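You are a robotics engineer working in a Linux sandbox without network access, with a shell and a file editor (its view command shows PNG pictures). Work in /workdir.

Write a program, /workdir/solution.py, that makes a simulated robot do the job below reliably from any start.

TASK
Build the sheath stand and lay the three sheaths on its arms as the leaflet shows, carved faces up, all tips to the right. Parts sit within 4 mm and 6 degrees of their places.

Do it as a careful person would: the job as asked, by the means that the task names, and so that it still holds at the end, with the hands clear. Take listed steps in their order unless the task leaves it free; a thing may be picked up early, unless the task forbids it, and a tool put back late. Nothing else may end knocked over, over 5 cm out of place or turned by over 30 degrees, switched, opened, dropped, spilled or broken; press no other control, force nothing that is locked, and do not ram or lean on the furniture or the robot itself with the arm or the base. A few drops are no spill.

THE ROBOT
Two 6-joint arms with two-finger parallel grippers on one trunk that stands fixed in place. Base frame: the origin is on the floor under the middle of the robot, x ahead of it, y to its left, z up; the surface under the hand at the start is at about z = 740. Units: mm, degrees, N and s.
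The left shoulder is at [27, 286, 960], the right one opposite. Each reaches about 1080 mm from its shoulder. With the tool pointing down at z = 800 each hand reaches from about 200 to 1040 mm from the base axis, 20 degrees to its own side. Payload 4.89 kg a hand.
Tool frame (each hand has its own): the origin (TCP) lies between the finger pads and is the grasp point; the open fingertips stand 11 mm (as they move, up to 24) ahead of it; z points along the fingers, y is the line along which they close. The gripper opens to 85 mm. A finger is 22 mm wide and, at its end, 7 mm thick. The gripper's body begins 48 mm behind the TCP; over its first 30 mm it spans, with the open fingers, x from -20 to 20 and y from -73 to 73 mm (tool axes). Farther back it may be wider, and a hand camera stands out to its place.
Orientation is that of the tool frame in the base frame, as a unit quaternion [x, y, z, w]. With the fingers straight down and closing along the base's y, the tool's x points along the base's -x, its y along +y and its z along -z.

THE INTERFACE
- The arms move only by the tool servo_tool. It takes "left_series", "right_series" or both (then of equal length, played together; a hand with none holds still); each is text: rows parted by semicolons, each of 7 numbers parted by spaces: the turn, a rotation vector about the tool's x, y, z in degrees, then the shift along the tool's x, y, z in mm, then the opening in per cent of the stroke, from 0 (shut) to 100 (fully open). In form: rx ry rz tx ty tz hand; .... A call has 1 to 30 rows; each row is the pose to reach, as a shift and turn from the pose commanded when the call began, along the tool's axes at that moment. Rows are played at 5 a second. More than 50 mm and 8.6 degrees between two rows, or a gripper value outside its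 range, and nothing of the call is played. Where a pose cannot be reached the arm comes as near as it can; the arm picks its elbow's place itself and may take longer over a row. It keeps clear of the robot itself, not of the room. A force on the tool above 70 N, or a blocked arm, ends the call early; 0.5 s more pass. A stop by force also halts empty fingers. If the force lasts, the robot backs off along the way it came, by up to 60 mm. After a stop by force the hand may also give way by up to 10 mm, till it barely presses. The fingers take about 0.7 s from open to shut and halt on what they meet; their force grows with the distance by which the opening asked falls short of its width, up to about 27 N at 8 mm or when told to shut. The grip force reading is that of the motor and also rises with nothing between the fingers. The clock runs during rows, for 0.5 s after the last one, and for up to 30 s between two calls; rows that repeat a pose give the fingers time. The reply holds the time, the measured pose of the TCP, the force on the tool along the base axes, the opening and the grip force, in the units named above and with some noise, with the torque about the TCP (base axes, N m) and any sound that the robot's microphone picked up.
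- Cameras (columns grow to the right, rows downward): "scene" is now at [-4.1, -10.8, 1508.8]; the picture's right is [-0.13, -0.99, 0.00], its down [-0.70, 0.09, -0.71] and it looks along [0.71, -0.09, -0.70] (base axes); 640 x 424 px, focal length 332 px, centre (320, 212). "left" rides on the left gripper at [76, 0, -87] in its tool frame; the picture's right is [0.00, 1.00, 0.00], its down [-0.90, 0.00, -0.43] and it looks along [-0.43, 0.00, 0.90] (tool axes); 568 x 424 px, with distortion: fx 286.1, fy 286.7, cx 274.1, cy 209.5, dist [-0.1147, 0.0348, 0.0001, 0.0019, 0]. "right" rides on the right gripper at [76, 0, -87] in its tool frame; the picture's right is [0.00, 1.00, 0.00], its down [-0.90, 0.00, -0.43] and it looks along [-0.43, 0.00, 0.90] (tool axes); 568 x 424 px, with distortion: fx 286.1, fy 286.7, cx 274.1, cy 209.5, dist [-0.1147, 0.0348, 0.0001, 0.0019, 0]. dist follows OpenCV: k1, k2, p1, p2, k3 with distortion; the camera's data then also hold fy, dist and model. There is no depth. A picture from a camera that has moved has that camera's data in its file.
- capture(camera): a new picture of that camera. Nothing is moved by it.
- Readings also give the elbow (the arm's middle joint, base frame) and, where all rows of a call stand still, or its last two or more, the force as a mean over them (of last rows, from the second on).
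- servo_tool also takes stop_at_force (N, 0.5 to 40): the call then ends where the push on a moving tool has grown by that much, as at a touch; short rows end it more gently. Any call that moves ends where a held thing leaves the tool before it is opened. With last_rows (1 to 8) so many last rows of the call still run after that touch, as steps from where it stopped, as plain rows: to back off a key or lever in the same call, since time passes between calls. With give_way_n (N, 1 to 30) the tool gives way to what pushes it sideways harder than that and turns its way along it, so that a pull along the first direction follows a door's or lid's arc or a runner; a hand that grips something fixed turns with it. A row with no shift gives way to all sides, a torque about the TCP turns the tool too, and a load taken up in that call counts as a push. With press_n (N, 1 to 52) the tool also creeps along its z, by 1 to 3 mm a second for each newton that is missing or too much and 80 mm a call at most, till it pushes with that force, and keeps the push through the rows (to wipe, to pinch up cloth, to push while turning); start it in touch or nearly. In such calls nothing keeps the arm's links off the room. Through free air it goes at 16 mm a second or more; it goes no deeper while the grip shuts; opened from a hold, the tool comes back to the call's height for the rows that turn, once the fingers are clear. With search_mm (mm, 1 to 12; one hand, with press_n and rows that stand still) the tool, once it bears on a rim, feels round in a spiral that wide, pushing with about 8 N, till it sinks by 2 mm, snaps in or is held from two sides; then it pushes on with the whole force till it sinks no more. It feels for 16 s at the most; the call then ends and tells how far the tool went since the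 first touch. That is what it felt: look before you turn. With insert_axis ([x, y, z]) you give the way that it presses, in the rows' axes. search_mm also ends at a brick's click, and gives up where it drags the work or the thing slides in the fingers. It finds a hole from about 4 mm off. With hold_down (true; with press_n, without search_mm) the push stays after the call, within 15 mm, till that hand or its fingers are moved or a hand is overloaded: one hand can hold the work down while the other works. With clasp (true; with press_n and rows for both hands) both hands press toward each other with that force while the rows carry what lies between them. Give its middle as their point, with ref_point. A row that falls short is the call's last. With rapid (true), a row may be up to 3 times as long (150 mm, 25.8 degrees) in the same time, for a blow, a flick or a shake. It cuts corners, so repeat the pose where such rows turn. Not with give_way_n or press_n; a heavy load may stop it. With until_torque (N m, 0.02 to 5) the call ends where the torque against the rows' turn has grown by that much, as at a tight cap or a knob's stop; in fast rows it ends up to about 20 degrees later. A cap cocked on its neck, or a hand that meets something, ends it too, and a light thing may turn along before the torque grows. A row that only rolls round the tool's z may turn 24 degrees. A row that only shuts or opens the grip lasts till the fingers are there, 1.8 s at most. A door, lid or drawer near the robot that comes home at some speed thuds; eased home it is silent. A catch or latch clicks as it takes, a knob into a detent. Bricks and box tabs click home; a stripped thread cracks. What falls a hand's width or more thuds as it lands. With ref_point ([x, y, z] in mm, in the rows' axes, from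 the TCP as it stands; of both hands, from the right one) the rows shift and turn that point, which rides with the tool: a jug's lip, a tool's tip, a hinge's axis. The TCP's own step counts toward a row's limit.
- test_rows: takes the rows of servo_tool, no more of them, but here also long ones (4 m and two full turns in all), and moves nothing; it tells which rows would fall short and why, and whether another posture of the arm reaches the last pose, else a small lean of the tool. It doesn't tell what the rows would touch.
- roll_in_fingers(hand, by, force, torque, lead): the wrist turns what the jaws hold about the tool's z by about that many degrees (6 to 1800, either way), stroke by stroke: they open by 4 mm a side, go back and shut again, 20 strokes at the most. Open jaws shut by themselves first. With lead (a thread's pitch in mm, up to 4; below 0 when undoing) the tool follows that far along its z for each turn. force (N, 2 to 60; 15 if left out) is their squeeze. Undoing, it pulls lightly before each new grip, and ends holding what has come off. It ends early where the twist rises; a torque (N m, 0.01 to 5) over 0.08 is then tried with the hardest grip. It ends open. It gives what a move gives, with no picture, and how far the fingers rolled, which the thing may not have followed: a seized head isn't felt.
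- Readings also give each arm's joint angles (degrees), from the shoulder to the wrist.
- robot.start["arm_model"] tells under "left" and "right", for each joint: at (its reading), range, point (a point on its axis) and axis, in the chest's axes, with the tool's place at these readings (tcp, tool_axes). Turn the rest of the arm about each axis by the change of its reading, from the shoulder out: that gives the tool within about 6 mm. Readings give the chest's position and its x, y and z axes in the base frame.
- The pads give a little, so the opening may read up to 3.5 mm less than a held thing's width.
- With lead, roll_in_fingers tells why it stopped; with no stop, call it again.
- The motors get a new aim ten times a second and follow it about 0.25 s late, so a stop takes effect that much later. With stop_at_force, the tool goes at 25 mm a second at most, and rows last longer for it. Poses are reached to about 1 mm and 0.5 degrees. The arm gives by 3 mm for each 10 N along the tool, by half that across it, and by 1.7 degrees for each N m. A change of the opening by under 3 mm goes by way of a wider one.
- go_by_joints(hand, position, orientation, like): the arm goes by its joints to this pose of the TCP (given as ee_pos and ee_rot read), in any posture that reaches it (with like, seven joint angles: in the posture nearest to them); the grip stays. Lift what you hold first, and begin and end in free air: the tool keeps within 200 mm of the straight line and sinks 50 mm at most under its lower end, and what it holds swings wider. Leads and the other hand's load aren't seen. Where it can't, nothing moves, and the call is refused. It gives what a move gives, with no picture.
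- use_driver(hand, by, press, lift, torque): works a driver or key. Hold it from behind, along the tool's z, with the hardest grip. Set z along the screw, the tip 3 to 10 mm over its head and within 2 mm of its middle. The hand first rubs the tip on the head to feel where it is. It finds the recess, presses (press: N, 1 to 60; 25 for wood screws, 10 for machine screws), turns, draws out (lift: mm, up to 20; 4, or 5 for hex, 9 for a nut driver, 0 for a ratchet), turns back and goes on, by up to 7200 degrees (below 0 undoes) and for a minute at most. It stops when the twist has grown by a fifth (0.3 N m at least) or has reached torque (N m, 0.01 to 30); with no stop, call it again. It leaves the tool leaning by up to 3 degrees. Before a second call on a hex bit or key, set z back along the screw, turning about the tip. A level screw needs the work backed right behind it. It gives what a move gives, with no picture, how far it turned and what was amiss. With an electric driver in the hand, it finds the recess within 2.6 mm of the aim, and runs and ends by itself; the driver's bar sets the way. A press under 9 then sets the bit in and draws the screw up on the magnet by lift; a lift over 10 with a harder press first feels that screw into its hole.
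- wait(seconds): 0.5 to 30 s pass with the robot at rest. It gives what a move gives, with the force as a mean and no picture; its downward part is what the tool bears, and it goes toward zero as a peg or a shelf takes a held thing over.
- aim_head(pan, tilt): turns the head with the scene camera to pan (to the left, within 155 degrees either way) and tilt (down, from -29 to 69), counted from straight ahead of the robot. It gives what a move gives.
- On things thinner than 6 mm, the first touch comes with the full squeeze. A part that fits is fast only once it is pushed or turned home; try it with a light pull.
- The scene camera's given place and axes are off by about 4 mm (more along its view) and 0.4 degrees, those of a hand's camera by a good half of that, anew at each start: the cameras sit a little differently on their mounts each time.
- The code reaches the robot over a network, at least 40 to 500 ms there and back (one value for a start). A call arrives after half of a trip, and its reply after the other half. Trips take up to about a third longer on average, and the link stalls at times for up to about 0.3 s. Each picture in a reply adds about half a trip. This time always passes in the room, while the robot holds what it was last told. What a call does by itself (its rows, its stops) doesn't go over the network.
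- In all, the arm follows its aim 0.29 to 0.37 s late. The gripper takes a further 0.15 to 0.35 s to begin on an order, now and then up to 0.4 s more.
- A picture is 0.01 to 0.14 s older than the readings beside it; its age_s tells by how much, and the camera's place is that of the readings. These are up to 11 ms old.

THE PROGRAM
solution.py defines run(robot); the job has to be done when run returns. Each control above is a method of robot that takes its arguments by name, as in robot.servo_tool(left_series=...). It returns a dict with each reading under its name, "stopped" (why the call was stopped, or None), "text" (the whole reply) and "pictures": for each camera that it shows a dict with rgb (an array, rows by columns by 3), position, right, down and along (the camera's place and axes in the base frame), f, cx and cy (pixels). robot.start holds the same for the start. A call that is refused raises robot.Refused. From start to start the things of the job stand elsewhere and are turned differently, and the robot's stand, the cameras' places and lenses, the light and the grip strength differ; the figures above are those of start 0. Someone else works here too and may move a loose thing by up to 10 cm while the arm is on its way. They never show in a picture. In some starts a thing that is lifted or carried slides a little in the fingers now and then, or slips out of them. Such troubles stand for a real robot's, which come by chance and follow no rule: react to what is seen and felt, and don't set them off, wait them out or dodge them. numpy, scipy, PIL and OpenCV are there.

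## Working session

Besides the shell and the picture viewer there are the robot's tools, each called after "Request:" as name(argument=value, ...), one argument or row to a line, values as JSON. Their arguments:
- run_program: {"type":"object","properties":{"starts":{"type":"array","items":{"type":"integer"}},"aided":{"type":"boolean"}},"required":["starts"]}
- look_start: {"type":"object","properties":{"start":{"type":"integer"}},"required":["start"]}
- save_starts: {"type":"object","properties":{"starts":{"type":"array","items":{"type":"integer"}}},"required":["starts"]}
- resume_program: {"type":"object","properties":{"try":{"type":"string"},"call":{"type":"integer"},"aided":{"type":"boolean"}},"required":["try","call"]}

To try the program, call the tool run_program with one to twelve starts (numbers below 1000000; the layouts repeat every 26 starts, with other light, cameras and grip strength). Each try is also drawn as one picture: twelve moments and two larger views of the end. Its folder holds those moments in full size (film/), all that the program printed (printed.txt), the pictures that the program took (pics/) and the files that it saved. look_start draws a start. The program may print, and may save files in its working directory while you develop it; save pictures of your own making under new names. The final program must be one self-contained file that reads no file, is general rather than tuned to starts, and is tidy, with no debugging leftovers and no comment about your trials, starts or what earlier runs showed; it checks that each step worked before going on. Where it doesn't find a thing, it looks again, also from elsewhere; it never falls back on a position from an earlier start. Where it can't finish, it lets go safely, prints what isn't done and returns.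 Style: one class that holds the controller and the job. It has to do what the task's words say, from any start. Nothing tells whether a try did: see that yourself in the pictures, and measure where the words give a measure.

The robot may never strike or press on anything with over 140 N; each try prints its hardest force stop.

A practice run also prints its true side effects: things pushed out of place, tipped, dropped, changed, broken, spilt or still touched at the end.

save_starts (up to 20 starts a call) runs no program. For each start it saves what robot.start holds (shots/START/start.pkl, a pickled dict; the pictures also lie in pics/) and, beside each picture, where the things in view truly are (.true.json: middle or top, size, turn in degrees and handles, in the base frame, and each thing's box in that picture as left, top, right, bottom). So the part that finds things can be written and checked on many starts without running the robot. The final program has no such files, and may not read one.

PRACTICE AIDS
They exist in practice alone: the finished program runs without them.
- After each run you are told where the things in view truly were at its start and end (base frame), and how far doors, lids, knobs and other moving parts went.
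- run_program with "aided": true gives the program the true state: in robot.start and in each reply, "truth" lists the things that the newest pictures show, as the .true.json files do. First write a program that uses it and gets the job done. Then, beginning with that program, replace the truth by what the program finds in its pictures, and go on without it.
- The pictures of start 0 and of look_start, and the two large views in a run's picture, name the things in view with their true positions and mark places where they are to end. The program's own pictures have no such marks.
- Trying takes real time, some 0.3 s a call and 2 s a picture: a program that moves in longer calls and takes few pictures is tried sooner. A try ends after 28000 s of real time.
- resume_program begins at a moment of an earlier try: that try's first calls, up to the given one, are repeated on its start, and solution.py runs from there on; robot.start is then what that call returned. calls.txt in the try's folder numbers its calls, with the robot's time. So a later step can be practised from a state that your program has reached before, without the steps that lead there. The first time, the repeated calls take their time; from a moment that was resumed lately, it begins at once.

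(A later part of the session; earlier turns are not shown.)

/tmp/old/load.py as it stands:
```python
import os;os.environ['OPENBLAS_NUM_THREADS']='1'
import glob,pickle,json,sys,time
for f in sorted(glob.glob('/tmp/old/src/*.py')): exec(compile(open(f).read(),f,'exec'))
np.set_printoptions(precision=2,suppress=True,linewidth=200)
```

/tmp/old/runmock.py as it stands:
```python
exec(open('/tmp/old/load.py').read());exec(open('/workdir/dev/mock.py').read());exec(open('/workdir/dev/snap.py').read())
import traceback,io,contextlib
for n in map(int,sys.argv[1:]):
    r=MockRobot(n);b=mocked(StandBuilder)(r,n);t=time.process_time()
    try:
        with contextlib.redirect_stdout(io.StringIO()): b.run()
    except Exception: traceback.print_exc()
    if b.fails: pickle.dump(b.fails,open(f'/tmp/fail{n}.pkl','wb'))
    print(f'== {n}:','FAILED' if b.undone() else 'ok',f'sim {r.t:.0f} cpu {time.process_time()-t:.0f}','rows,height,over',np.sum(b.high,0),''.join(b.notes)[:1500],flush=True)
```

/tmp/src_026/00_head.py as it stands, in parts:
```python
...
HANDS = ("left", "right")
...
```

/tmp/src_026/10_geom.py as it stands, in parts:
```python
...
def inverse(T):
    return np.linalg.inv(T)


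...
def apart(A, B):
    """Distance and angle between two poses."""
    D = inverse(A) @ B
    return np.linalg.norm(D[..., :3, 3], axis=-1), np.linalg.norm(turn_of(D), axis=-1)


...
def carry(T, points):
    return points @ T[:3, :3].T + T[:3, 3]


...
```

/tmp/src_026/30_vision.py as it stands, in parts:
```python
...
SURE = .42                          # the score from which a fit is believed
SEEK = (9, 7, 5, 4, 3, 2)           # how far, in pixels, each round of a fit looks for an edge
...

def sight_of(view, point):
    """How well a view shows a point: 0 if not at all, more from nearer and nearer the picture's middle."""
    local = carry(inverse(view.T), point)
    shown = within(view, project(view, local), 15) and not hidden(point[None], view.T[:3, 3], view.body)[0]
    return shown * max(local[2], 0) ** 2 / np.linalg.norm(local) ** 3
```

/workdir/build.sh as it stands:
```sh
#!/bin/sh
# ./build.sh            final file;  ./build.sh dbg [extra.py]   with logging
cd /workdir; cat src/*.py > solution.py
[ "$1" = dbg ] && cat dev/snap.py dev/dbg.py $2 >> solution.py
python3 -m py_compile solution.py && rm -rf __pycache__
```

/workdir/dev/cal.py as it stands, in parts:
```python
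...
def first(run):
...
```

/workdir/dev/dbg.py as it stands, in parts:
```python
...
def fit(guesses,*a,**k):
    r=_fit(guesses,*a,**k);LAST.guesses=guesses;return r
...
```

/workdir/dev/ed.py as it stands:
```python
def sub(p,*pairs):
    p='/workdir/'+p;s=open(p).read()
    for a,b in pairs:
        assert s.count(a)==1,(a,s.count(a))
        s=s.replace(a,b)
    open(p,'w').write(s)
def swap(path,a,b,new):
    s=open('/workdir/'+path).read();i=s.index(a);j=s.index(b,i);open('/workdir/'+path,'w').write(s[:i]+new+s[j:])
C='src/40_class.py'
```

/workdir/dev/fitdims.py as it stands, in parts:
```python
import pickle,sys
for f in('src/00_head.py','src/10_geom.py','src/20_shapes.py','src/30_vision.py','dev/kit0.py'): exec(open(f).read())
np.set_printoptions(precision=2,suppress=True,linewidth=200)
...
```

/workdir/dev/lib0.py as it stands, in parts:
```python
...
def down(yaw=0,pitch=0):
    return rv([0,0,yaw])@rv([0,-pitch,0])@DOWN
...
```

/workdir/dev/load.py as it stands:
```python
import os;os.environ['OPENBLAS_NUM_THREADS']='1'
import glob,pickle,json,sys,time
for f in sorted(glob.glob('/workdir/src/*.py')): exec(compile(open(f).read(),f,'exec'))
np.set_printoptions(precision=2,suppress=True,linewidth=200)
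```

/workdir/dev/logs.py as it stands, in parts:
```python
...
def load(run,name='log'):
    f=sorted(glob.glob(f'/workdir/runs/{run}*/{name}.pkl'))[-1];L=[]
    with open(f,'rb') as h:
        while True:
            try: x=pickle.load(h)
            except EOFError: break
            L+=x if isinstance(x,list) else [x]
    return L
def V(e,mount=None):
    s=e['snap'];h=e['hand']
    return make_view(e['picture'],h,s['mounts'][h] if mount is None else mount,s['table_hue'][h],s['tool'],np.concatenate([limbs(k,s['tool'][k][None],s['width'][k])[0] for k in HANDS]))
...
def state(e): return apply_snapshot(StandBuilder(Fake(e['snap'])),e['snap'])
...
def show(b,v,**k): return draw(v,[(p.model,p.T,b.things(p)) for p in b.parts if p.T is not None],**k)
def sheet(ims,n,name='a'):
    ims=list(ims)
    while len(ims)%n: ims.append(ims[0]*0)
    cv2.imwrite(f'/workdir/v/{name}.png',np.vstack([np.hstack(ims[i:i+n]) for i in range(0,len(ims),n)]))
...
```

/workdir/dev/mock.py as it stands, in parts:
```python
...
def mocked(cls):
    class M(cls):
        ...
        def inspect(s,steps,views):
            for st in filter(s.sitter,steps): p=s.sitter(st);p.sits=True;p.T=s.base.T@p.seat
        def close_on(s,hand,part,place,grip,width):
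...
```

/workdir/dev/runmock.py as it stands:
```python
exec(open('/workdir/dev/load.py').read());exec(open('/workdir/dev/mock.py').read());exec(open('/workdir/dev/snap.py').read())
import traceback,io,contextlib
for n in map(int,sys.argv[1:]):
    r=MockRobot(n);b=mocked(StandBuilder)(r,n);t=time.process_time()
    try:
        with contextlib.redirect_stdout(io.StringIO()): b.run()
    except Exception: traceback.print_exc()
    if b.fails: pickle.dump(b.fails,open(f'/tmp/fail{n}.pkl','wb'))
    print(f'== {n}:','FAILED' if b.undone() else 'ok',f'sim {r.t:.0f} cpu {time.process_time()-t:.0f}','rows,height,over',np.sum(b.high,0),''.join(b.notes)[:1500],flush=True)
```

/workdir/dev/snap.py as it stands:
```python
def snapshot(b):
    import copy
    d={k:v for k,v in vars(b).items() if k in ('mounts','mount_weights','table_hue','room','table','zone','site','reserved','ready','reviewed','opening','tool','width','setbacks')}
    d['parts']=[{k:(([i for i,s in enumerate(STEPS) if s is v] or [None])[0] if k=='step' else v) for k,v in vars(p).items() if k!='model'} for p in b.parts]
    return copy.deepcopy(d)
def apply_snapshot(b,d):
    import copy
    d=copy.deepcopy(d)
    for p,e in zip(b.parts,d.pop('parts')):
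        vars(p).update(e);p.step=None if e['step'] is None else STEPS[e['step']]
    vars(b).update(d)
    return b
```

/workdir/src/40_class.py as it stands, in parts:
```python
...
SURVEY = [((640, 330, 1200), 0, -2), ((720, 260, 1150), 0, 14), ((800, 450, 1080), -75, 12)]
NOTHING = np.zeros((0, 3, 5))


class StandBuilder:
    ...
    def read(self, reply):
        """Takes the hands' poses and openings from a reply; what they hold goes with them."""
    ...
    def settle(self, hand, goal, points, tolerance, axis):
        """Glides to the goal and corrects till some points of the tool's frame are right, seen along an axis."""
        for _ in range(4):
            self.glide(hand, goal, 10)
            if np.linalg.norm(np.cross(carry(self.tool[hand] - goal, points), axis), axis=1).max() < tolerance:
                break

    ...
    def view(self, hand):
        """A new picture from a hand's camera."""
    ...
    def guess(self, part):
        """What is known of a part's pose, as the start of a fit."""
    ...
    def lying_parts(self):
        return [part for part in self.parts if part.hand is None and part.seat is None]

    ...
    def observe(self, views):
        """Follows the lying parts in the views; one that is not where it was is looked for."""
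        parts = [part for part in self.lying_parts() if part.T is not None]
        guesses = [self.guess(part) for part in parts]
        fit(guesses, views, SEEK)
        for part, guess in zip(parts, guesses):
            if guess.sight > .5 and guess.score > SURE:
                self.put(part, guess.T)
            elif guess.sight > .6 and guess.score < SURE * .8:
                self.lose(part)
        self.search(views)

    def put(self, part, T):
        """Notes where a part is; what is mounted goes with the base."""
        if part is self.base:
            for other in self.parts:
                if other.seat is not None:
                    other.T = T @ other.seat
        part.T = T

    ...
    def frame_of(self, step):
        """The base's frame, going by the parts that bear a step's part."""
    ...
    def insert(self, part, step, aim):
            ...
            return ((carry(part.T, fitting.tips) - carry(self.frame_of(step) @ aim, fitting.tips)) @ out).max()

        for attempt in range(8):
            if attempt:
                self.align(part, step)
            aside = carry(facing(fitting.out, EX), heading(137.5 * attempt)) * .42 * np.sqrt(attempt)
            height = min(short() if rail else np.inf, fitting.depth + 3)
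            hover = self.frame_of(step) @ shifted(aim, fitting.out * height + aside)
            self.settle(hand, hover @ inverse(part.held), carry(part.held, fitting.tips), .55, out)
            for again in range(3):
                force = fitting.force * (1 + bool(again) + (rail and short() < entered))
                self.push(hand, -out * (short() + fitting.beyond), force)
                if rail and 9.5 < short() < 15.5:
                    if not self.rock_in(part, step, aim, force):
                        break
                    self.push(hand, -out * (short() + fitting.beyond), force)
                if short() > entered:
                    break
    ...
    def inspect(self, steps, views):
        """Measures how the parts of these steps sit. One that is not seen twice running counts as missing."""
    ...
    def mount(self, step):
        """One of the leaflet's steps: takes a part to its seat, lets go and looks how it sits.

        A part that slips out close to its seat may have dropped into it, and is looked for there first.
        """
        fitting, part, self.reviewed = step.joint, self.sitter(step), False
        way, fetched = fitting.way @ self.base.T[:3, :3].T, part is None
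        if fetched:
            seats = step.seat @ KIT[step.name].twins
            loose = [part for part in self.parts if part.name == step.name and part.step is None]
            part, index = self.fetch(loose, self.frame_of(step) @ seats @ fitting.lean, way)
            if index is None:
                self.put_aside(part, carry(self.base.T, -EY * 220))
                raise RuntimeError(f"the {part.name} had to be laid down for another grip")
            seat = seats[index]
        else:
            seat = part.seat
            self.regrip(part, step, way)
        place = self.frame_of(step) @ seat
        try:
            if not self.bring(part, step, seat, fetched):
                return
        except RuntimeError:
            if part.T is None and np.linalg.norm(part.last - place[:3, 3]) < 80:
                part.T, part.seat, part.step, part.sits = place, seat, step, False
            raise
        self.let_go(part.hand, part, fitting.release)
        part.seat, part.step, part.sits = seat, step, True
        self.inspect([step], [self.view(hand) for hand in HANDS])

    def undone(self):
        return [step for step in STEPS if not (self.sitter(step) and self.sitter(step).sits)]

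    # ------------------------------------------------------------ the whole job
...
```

```bash
cd /workdir; cat > t2.py <<'E'
exec(open('dev/ed.py').read())
sub(C,
('''            self.settle(hand, hover @ inverse(part.held), carry(part.held, fitting.tips), .55, out)
''','''            if attempt or not fitting.depth or max(apart(self.frame_of(step) @ aim, part.T)) > 5:
                self.settle(hand, hover @ inverse(part.held), carry(part.held, fitting.tips), .55, out)
'''),
('''        A part that slips out close to its seat may have dropped into it, and is looked for there first.
''','''        A part that slips out close to its seat may have dropped into it, and is looked for there first.
        An arm that stands a little proud is taken again as it lies, and pushed home.
'''),
('''        self.inspect([step], [self.view(hand) for hand in HANDS])

    def undone''','''        self.inspect([step], [self.view(hand) for hand in HANDS])
        if fetched and step.name == "arm" and part.sits and part.miss[0] @ fitting.out > PROUD:
            self.mount(step)

    def undone'''),
('''NOTHING = np.zeros((0, 3, 5))
''','''NOTHING = np.zeros((0, 3, 5))
PROUD = 1.0                         # how far an arm may be seen to stand out of its seat
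'''))
E
python3 t2.py; cat > t.py <<'E'
exec(open('/workdir/dev/logs.py').read())
L=load('028_start185');ims=[]
for k in (35,36,37,38):
    e=L[k];b=state(e);v=V(e);ims.append(show(b,v,scale=1))
    gs=[b.guess(p) for p in b.parts[1:3]];fit(gs,[v],(3,2,2));print(k,e['hand'],[(round(g.score,2),round(g.sight,2)) for g in gs])
sheet(ims,2)
E
export OPENBLAS_NUM_THREADS=1; python3 t.py
```

```text
35 left [(0.0, 0.0), (np.float64(0.1), np.float64(0.23))]
36 right [(np.float64(0.16), np.float64(0.88)), (np.float64(0.13), np.float64(0.83))]
37 left [(0.0, 0.0), (np.float64(0.09), np.float64(0.2))]
38 right [(np.float64(0.15), np.float64(0.88)), (np.float64(0.13), np.float64(0.82))]
```

View /workdir/v/a.png

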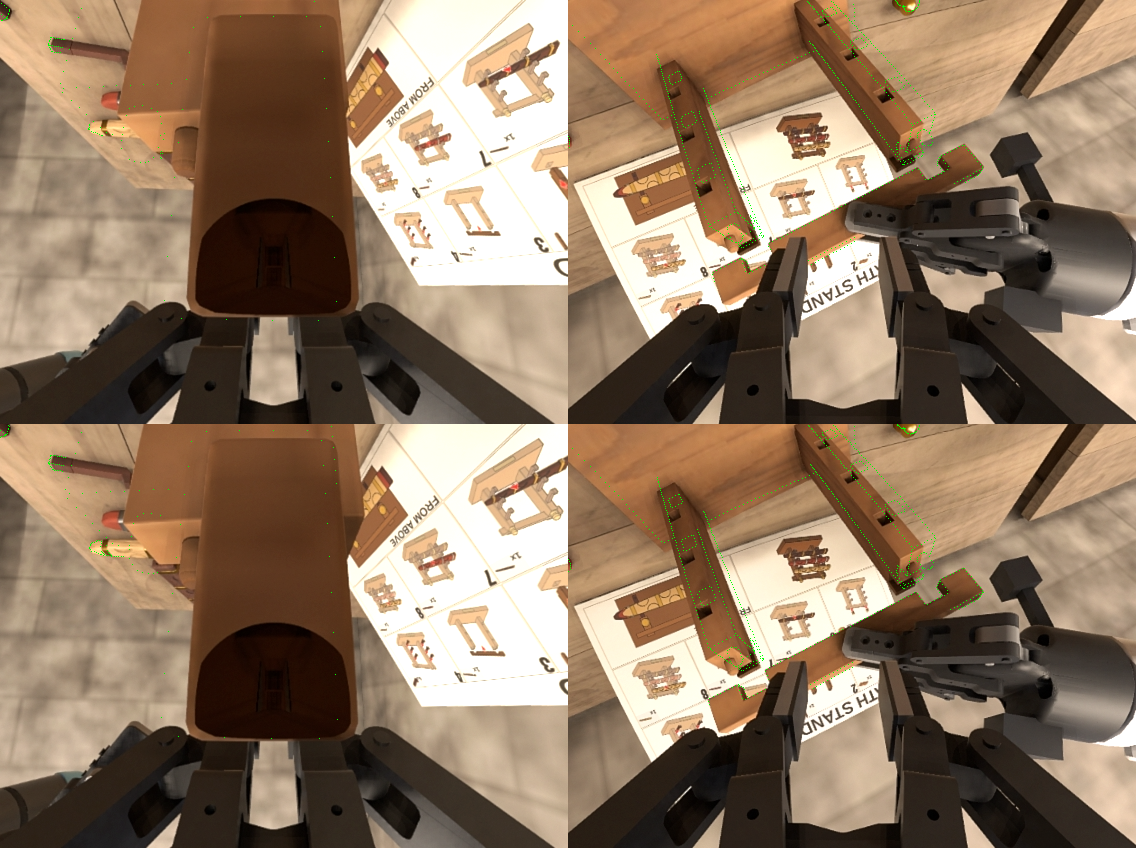

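```bash
cd /workdir; cat > t.py <<'E'
exec(open('/workdir/dev/logs.py').read())
L=load('028_start185')
for k in range(28,42):
    e=L[k];print(k,e['t'],e['hand'],[(t['centre'],t['yaw']) for t in e['truth'] or [] if t['name']=='stand base'],{h:e['snap']['tool'][h][:3,3].round() for h in HANDS})
E
export OPENBLAS_NUM_THREADS=1; python3 t.py; ./build.sh; python3 dev/runmock.py 3 | cut -c1-200; ./build.sh dbg
```

```text
28 193.3 left [([920.0, 60.0, 754.0], -81.0)] {'left': array([826.,  55., 859.]), 'right': array([947., -11., 936.])}
29 193.3 right [([920.0, 60.0, 754.0], -81.0)] {'left': array([826.,  55., 859.]), 'right': array([947., -11., 936.])}
30 201.8 left [([920.0, 60.0, 754.0], -81.0)] {'left': array([826.,  55., 859.]), 'right': array([949., -11., 913.])}
31 201.8 right [([920.0, 60.0, 754.0], -81.0)] {'left': array([826.,  55., 859.]), 'right': array([949., -11., 913.])}
32 205.9 left [([920.0, 60.0, 754.0], -81.0)] {'left': array([826.,  55., 859.]), 'right': array([893., -19., 932.])}
33 205.9 right [([920.0, 60.0, 754.0], -81.0)] {'left': array([826.,  55., 859.]), 'right': array([893., -19., 932.])}
34 215.5 left [([920.0, 60.0, 754.0], -81.0)] {'left': array([741., 526., 804.]), 'right': array([ 562., -379., 1079.])}
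35 233.9 left [([920.0, 60.0, 754.0], -81.0)] {'left': array([ 951.,   91., 1003.]), 'right': array([ 868.,   35., 1043.])}
36 233.9 right [([920.0, 60.0, 754.0], -81.0)] {'left': array([ 951.,   91., 1003.]), 'right': array([ 868.,   35., 1043.])}
37 245.8 left [([920.0, 60.0, 754.0], -81.0)] {'left': array([ 949.,   88., 1005.]), 'right': array([ 867.,   36., 1043.])}
38 245.8 right [([920.0, 60.0, 754.0], -81.0)] {'left': array([ 949.,   88., 1005.]), 'right': array([ 867.,   36., 1043.])}
39 258.4 left [([920.0, 60.0, 754.0], -81.0)] {'left': array([737., 299., 812.]), 'right': array([ 565., -382., 1076.])}
40 269.4 left [([920.0, 60.0, 754.0], -81.0)] {'left': array([684., 302., 812.]), 'right': array([ 565., -382., 1076.])}
41 275.4 left [([920.0, 60.0, 754.0], -81.0)] {'left': array([ 710.,  328., 1111.]), 'right': array([ 714., -328., 1114.])}
== 3: ok sim 614 cpu 20 rows,height,over [  400.   43542.26    75.  ]  bas:l(slid 920,60,-80 by 19 tilt 20) upr:l upr:l>r rai:l arm:lTraceback (most recent call last):
  File "<string>", line 102, in advance
  File "/workdir/src/40_class.py", line 1020, in advance
    self.mount(step)
    ~~~~~~~~~~^^^^^^
  File "/workdir/src/40_class.py", line 996, in mount
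    if fetched and step.name == "arm" and part.sits and part.miss[0] @ fitting.out > PROUD:
                                                        ^^^^^^^^^
AttributeError: 'types.SimpleNamespace' object has no attribute 'miss'
 arm:rTraceback (most recent call last):
  File "<string>", line 102, in advance
  File "/workdir/src/40_class.py", line 1020, in advance
    self.mount(step)
    ~~~~~~~~~~^^^^^^
  File "/workdir/src/40_class.py", line 996, in mount
    if fetched and step.name == "arm" and part.sits and part.miss[0] @ fitting.out > PROUD:
                                                        ^^^^^^^^^
AttributeError: 'types.SimpleNamespace' object has no attribute 'miss'
 arm:lTraceback (most recent call last):
  File "<string>", line 102, in advance
  File "/workdir/src/40_class.py", line 1020, in advance
    self.mount(step)
    ~~~~~~~~~~^^^^^^
  File "/workdir/src/40_class.py", line 996, in mount
    if fetched and step.name == "arm" and part.sits and part.miss[0] @ fitting.out > PROUD:
                                                        ^^^^^^^^^
AttributeError: 'types.SimpleNamespace' object has no attribute 'miss'
 arm:rTraceback (most recent call last):
  File "<stri
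```

```bash
cd /workdir; sed -i 's/p=s.sitter(st);p.sits=True;/p=s.sitter(st);p.sits=True;p.miss=np.zeros((1,3));/' dev/mock.py; cat > t.py <<'E'
exec(open('/workdir/dev/logs.py').read())
R=[]
for run in sys.argv[1:]:
  L=load(run)
  for k,e in enumerate(L):
    b=state(e)
    if k<8 or b.base.T is None or (k+1<len(L) and L[k+1]['t']-e['t']<.5) or e['t']-L[k-1]['t']<.5: continue
    v=V(e);parts=[p for p in b.lying_parts() if p.T is not None];gs=[b.guess(p) for p in parts];fit(gs,[v],SEEK)
    for p,g in zip(parts,gs):
        if g.sight>.5 and g.score>SURE:
            t=[t for t in e['truth'] or [] if p.name.split()[0] in t['name'].split()]
            if not t: continue
            err=lambda T:min(np.linalg.norm((T[:3,3]-x['centre'])[:2]) for x in t)
            ray=v.T[:3,3]-g.T[:3,3];s=.007*ray@ray/max(ray[2],20)
            R.append((s,err(g.T),err(p.T),apart(p.T,g.T)[0]))
            if p is b.base and err(g.T)>5: print(run,k,p.name,np.round(R[-1],1),round(g.score,2))
R=np.array(R)
for a,c in ((0,2),(2,4),(4,8),(8,16),(16,99)):
    m=(R[:,0]>=a)&(R[:,0]<c);print(a,c,m.sum(),'new err pct50,90,99',np.percentile(R[m,1],[50,90,99]).round(1),'old',np.percentile(R[m,2],[50,90,99]).round(1),'err/s',np.percentile(R[m,1]/R[m,0],[50,90,99]).round(1))
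E
export OPENBLAS_NUM_THREADS=1; python3 t.py 028_start185 028_start183 028_start189 028_start190 028_start182 028_start187
```

```text
028_start185 34 base [46.5 14.1  2.1 12. ] 0.82
028_start185 40 base [22.8  5.2 14.1  9. ] 0.81
0 2 135 new err pct50,90,99 [0.8 1.5 5.5] old [0.9 1.6 6.4] err/s [0.5 1.  3.5]
2 4 121 new err pct50,90,99 [0.9 1.7 3.4] old [1.  2.  5.2] err/s [0.3 0.7 1.3]
4 8 35 new err pct50,90,99 [1.2 2.7 3.8] old [0.9 3.1 6. ] err/s [0.2 0.4 0.5]
8 16 14 new err pct50,90,99 [2.5 4.3 5.9] old [1.  1.5 3.5] err/s [0.2 0.4 0.5]
16 99 9 new err pct50,90,99 [ 4.1  8.6 13.5] old [ 1.7  8.6 13.5] err/s [0.2 0.3 0.3]
```

```bash
cd /workdir; cat > t2.py <<'E'
exec(open('dev/ed.py').read())
sub(C,
('''        """Follows the lying parts in the views; one that is not where it was is looked for."""
''','''        """Follows the lying parts as far as the views can tell; one that is not where it was is looked for."""
'''),
('''            if guess.sight > .5 and guess.score > SURE:
                self.put(part, guess.T)
''','''            if guess.sight > .5 and guess.score > SURE:
                shift = np.linalg.norm(carry(guess.T - part.T, part.model.corners), axis=1).max()
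                self.put(part, guess.T if shift > vagueness(guess, views) - 2 else part.T)
'''))
sub('src/30_vision.py',
('''def sight_of(view, point):''','''def vagueness(guess, views):
    """How far off a lying part may seem in the best of the views that show it, the more from far off and low down."""
    rays = [view.T[:3, 3] - guess.T[:3, 3] for n, view in enumerate(views) if len(guess.shown[n][0]) > 3]
    return min(.004 * ray @ ray / max(ray[2], 20) for ray in rays)


def sight_of(view, point):'''))
E
python3 t2.py; grep -n "def carry" -A4 src/10_geom.py; cat > t.py <<'E'
exec(open('/workdir/dev/logs.py').read())
L=load('028_start185')
for k in (34,39,40,41):
    b=state(L[k]);a=b.base.T;b.observe([V(L[k])]);print(k,a[:3,3],b.base.T[:3,3])
E
export OPENBLAS_NUM_THREADS=1; python3 t.py;  ./build.sh; python3 dev/runmock.py 3 | cut -c1-200; ./build.sh dbg; sed -n 147,186p runs/028_start189/dbg.txt | grep -v truth-mine | cut -c1-140
```

```text
64:def carry(T, points):
65-    return points @ T[:3, :3].T + T[:3, 3]
66-
67-
68-def box(x, y, z, T=np.eye(4)):
34 [918.52  61.43 753.98] [918.52  61.43 753.98]
39 [909.04  68.85 753.98] [909.04  68.85 753.98]
40 [909.04  68.85 753.98] [915.52  62.6  753.98]
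41 [915.52  62.6  753.98] [919.06  61.61 753.98]
== 3: ok sim 573 cpu 19 rows,height,over [  400.   43542.23    75.  ]  bas:l(slid 920,60,-80 by 19 tilt 20) upr:l upr:l>r rai:l arm:l arm:r arm:l arm:r arm:l arm:l>r fin:l fin:l dar:r-22>l40 red:r-22>
!!! [429s c241 v76 cpu57] the arm had to be laid down for another grip ['advance', 'mount', 'mount'] 0.89/0.3 0.77/1.0
MOUNT arm [ 75.  -21.3 175.6] [439s c245 v76 cpu57]
  close right arm [443s c247 v77 cpu58] grip [  0.   -13.82  16.09] [ 0.    0.17 -0.98] [-1.  0.  0.] 0.79/1.0
     width 9.8 want 10 F [-0.4, -0.4, 0.7]
     hold True 0.60 moved [0.04 0.32 0.78] [0.29 0.02 0.08]
   align [461s c256 v79 cpu61] 0.61/0.7 0.74/0.8 part [  1.39 -32.65   0.78] [1.09 0.12 0.83]
     push 25.6 went 6.5 STOP F [-1.2, -1.0, 1.4]
     hold True 0.64 moved [-0.03  0.1   0.07] [-0.14  0.01  0.05]
   align [469s c263 v81 cpu61] 0.65/0.7 0.73/0.8 part [ -1.32 -24.4    1.03] [-0.48 -0.12  0.48]
     push 25.1 went 7.0 STOP F [-1.6, -0.6, 2.6]
     hold True 0.59 moved [ 0.04 -0.29  0.06] [-0.13  0.02  0.08]
   align [477s c270 v83 cpu62] 0.59/0.7 0.74/0.8 part [ -0.16 -24.21   0.92] [ 0.08  0.14 -0.11]
     push 25.2 went 8.3 STOP F [0.0, 1.1, 0.0]
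     hold True 0.66 moved [ 0.01 -0.1   0.42] [0.06 0.02 0.05]
   align [483s c275 v85 cpu62] 0.66/0.8 0.74/0.8 part [ -0.44 -23.52  -1.04] [0.58 0.1  0.12]
     push 26.6 went 10.0 STOP F [-0.3, -0.7, 0.1]
     hold True 0.61 moved [ 0.02  0.42 -0.33] [-0.32  0.01  0.04]
   align [489s c280 v87 cpu63] 0.61/0.8 0.73/0.8 part [  0.54 -24.19  -0.33] [-0.44 -0.11  0.15]
     push 25.2 went 6.9 STOP F [0.2, 0.2, -0.1]
     hold True 0.62 moved [ 0.05 -0.21  0.08] [-0.06  0.02  0.02]
   align [496s c287 v89 cpu63] 0.61/0.8 0.76/0.8 part [  0.23 -24.13   0.09] [0.21 0.07 0.14]
     push 26.0 went 10.0 STOP F [-1.0, 0.0, 0.2]
     hold True 0.60 moved [-0.1   0.24 -0.35] [ 0.43 -0.01 -0.02]
   align [506s c295 v91 cpu64] 0.61/0.7 0.73/0.8 part [ -0.28 -24.33   0.17] [ 0.57 -0.47  0.14]
     push 26.3 went 10.7 STOP F [-0.1, -0.6, 0.5]
     hold True 0.55 moved [ 0.07 -0.22  0.5 ] [-0.35  0.02  0.01]
   align [515s c303 v93 cpu65] 0.57/0.8 0.73/0.8 part [  0.04 -25.31   0.94] [-0.53  0.1  -0.02]
     push 25.5 went 9.6 STOP F [-0.8, 0.1, -0.8]
!!! [524s c308 v93 cpu65] the arm does not go in ['advance', 'mount', 'mount', 'bring', 'insert'] 0.57/0.8 0.73/0.8
SET DOWN arm [530s c310 v93 cpu65]
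     push 85.4 went 77.9 STOP F [0.0, 0.3, 0.4]
```

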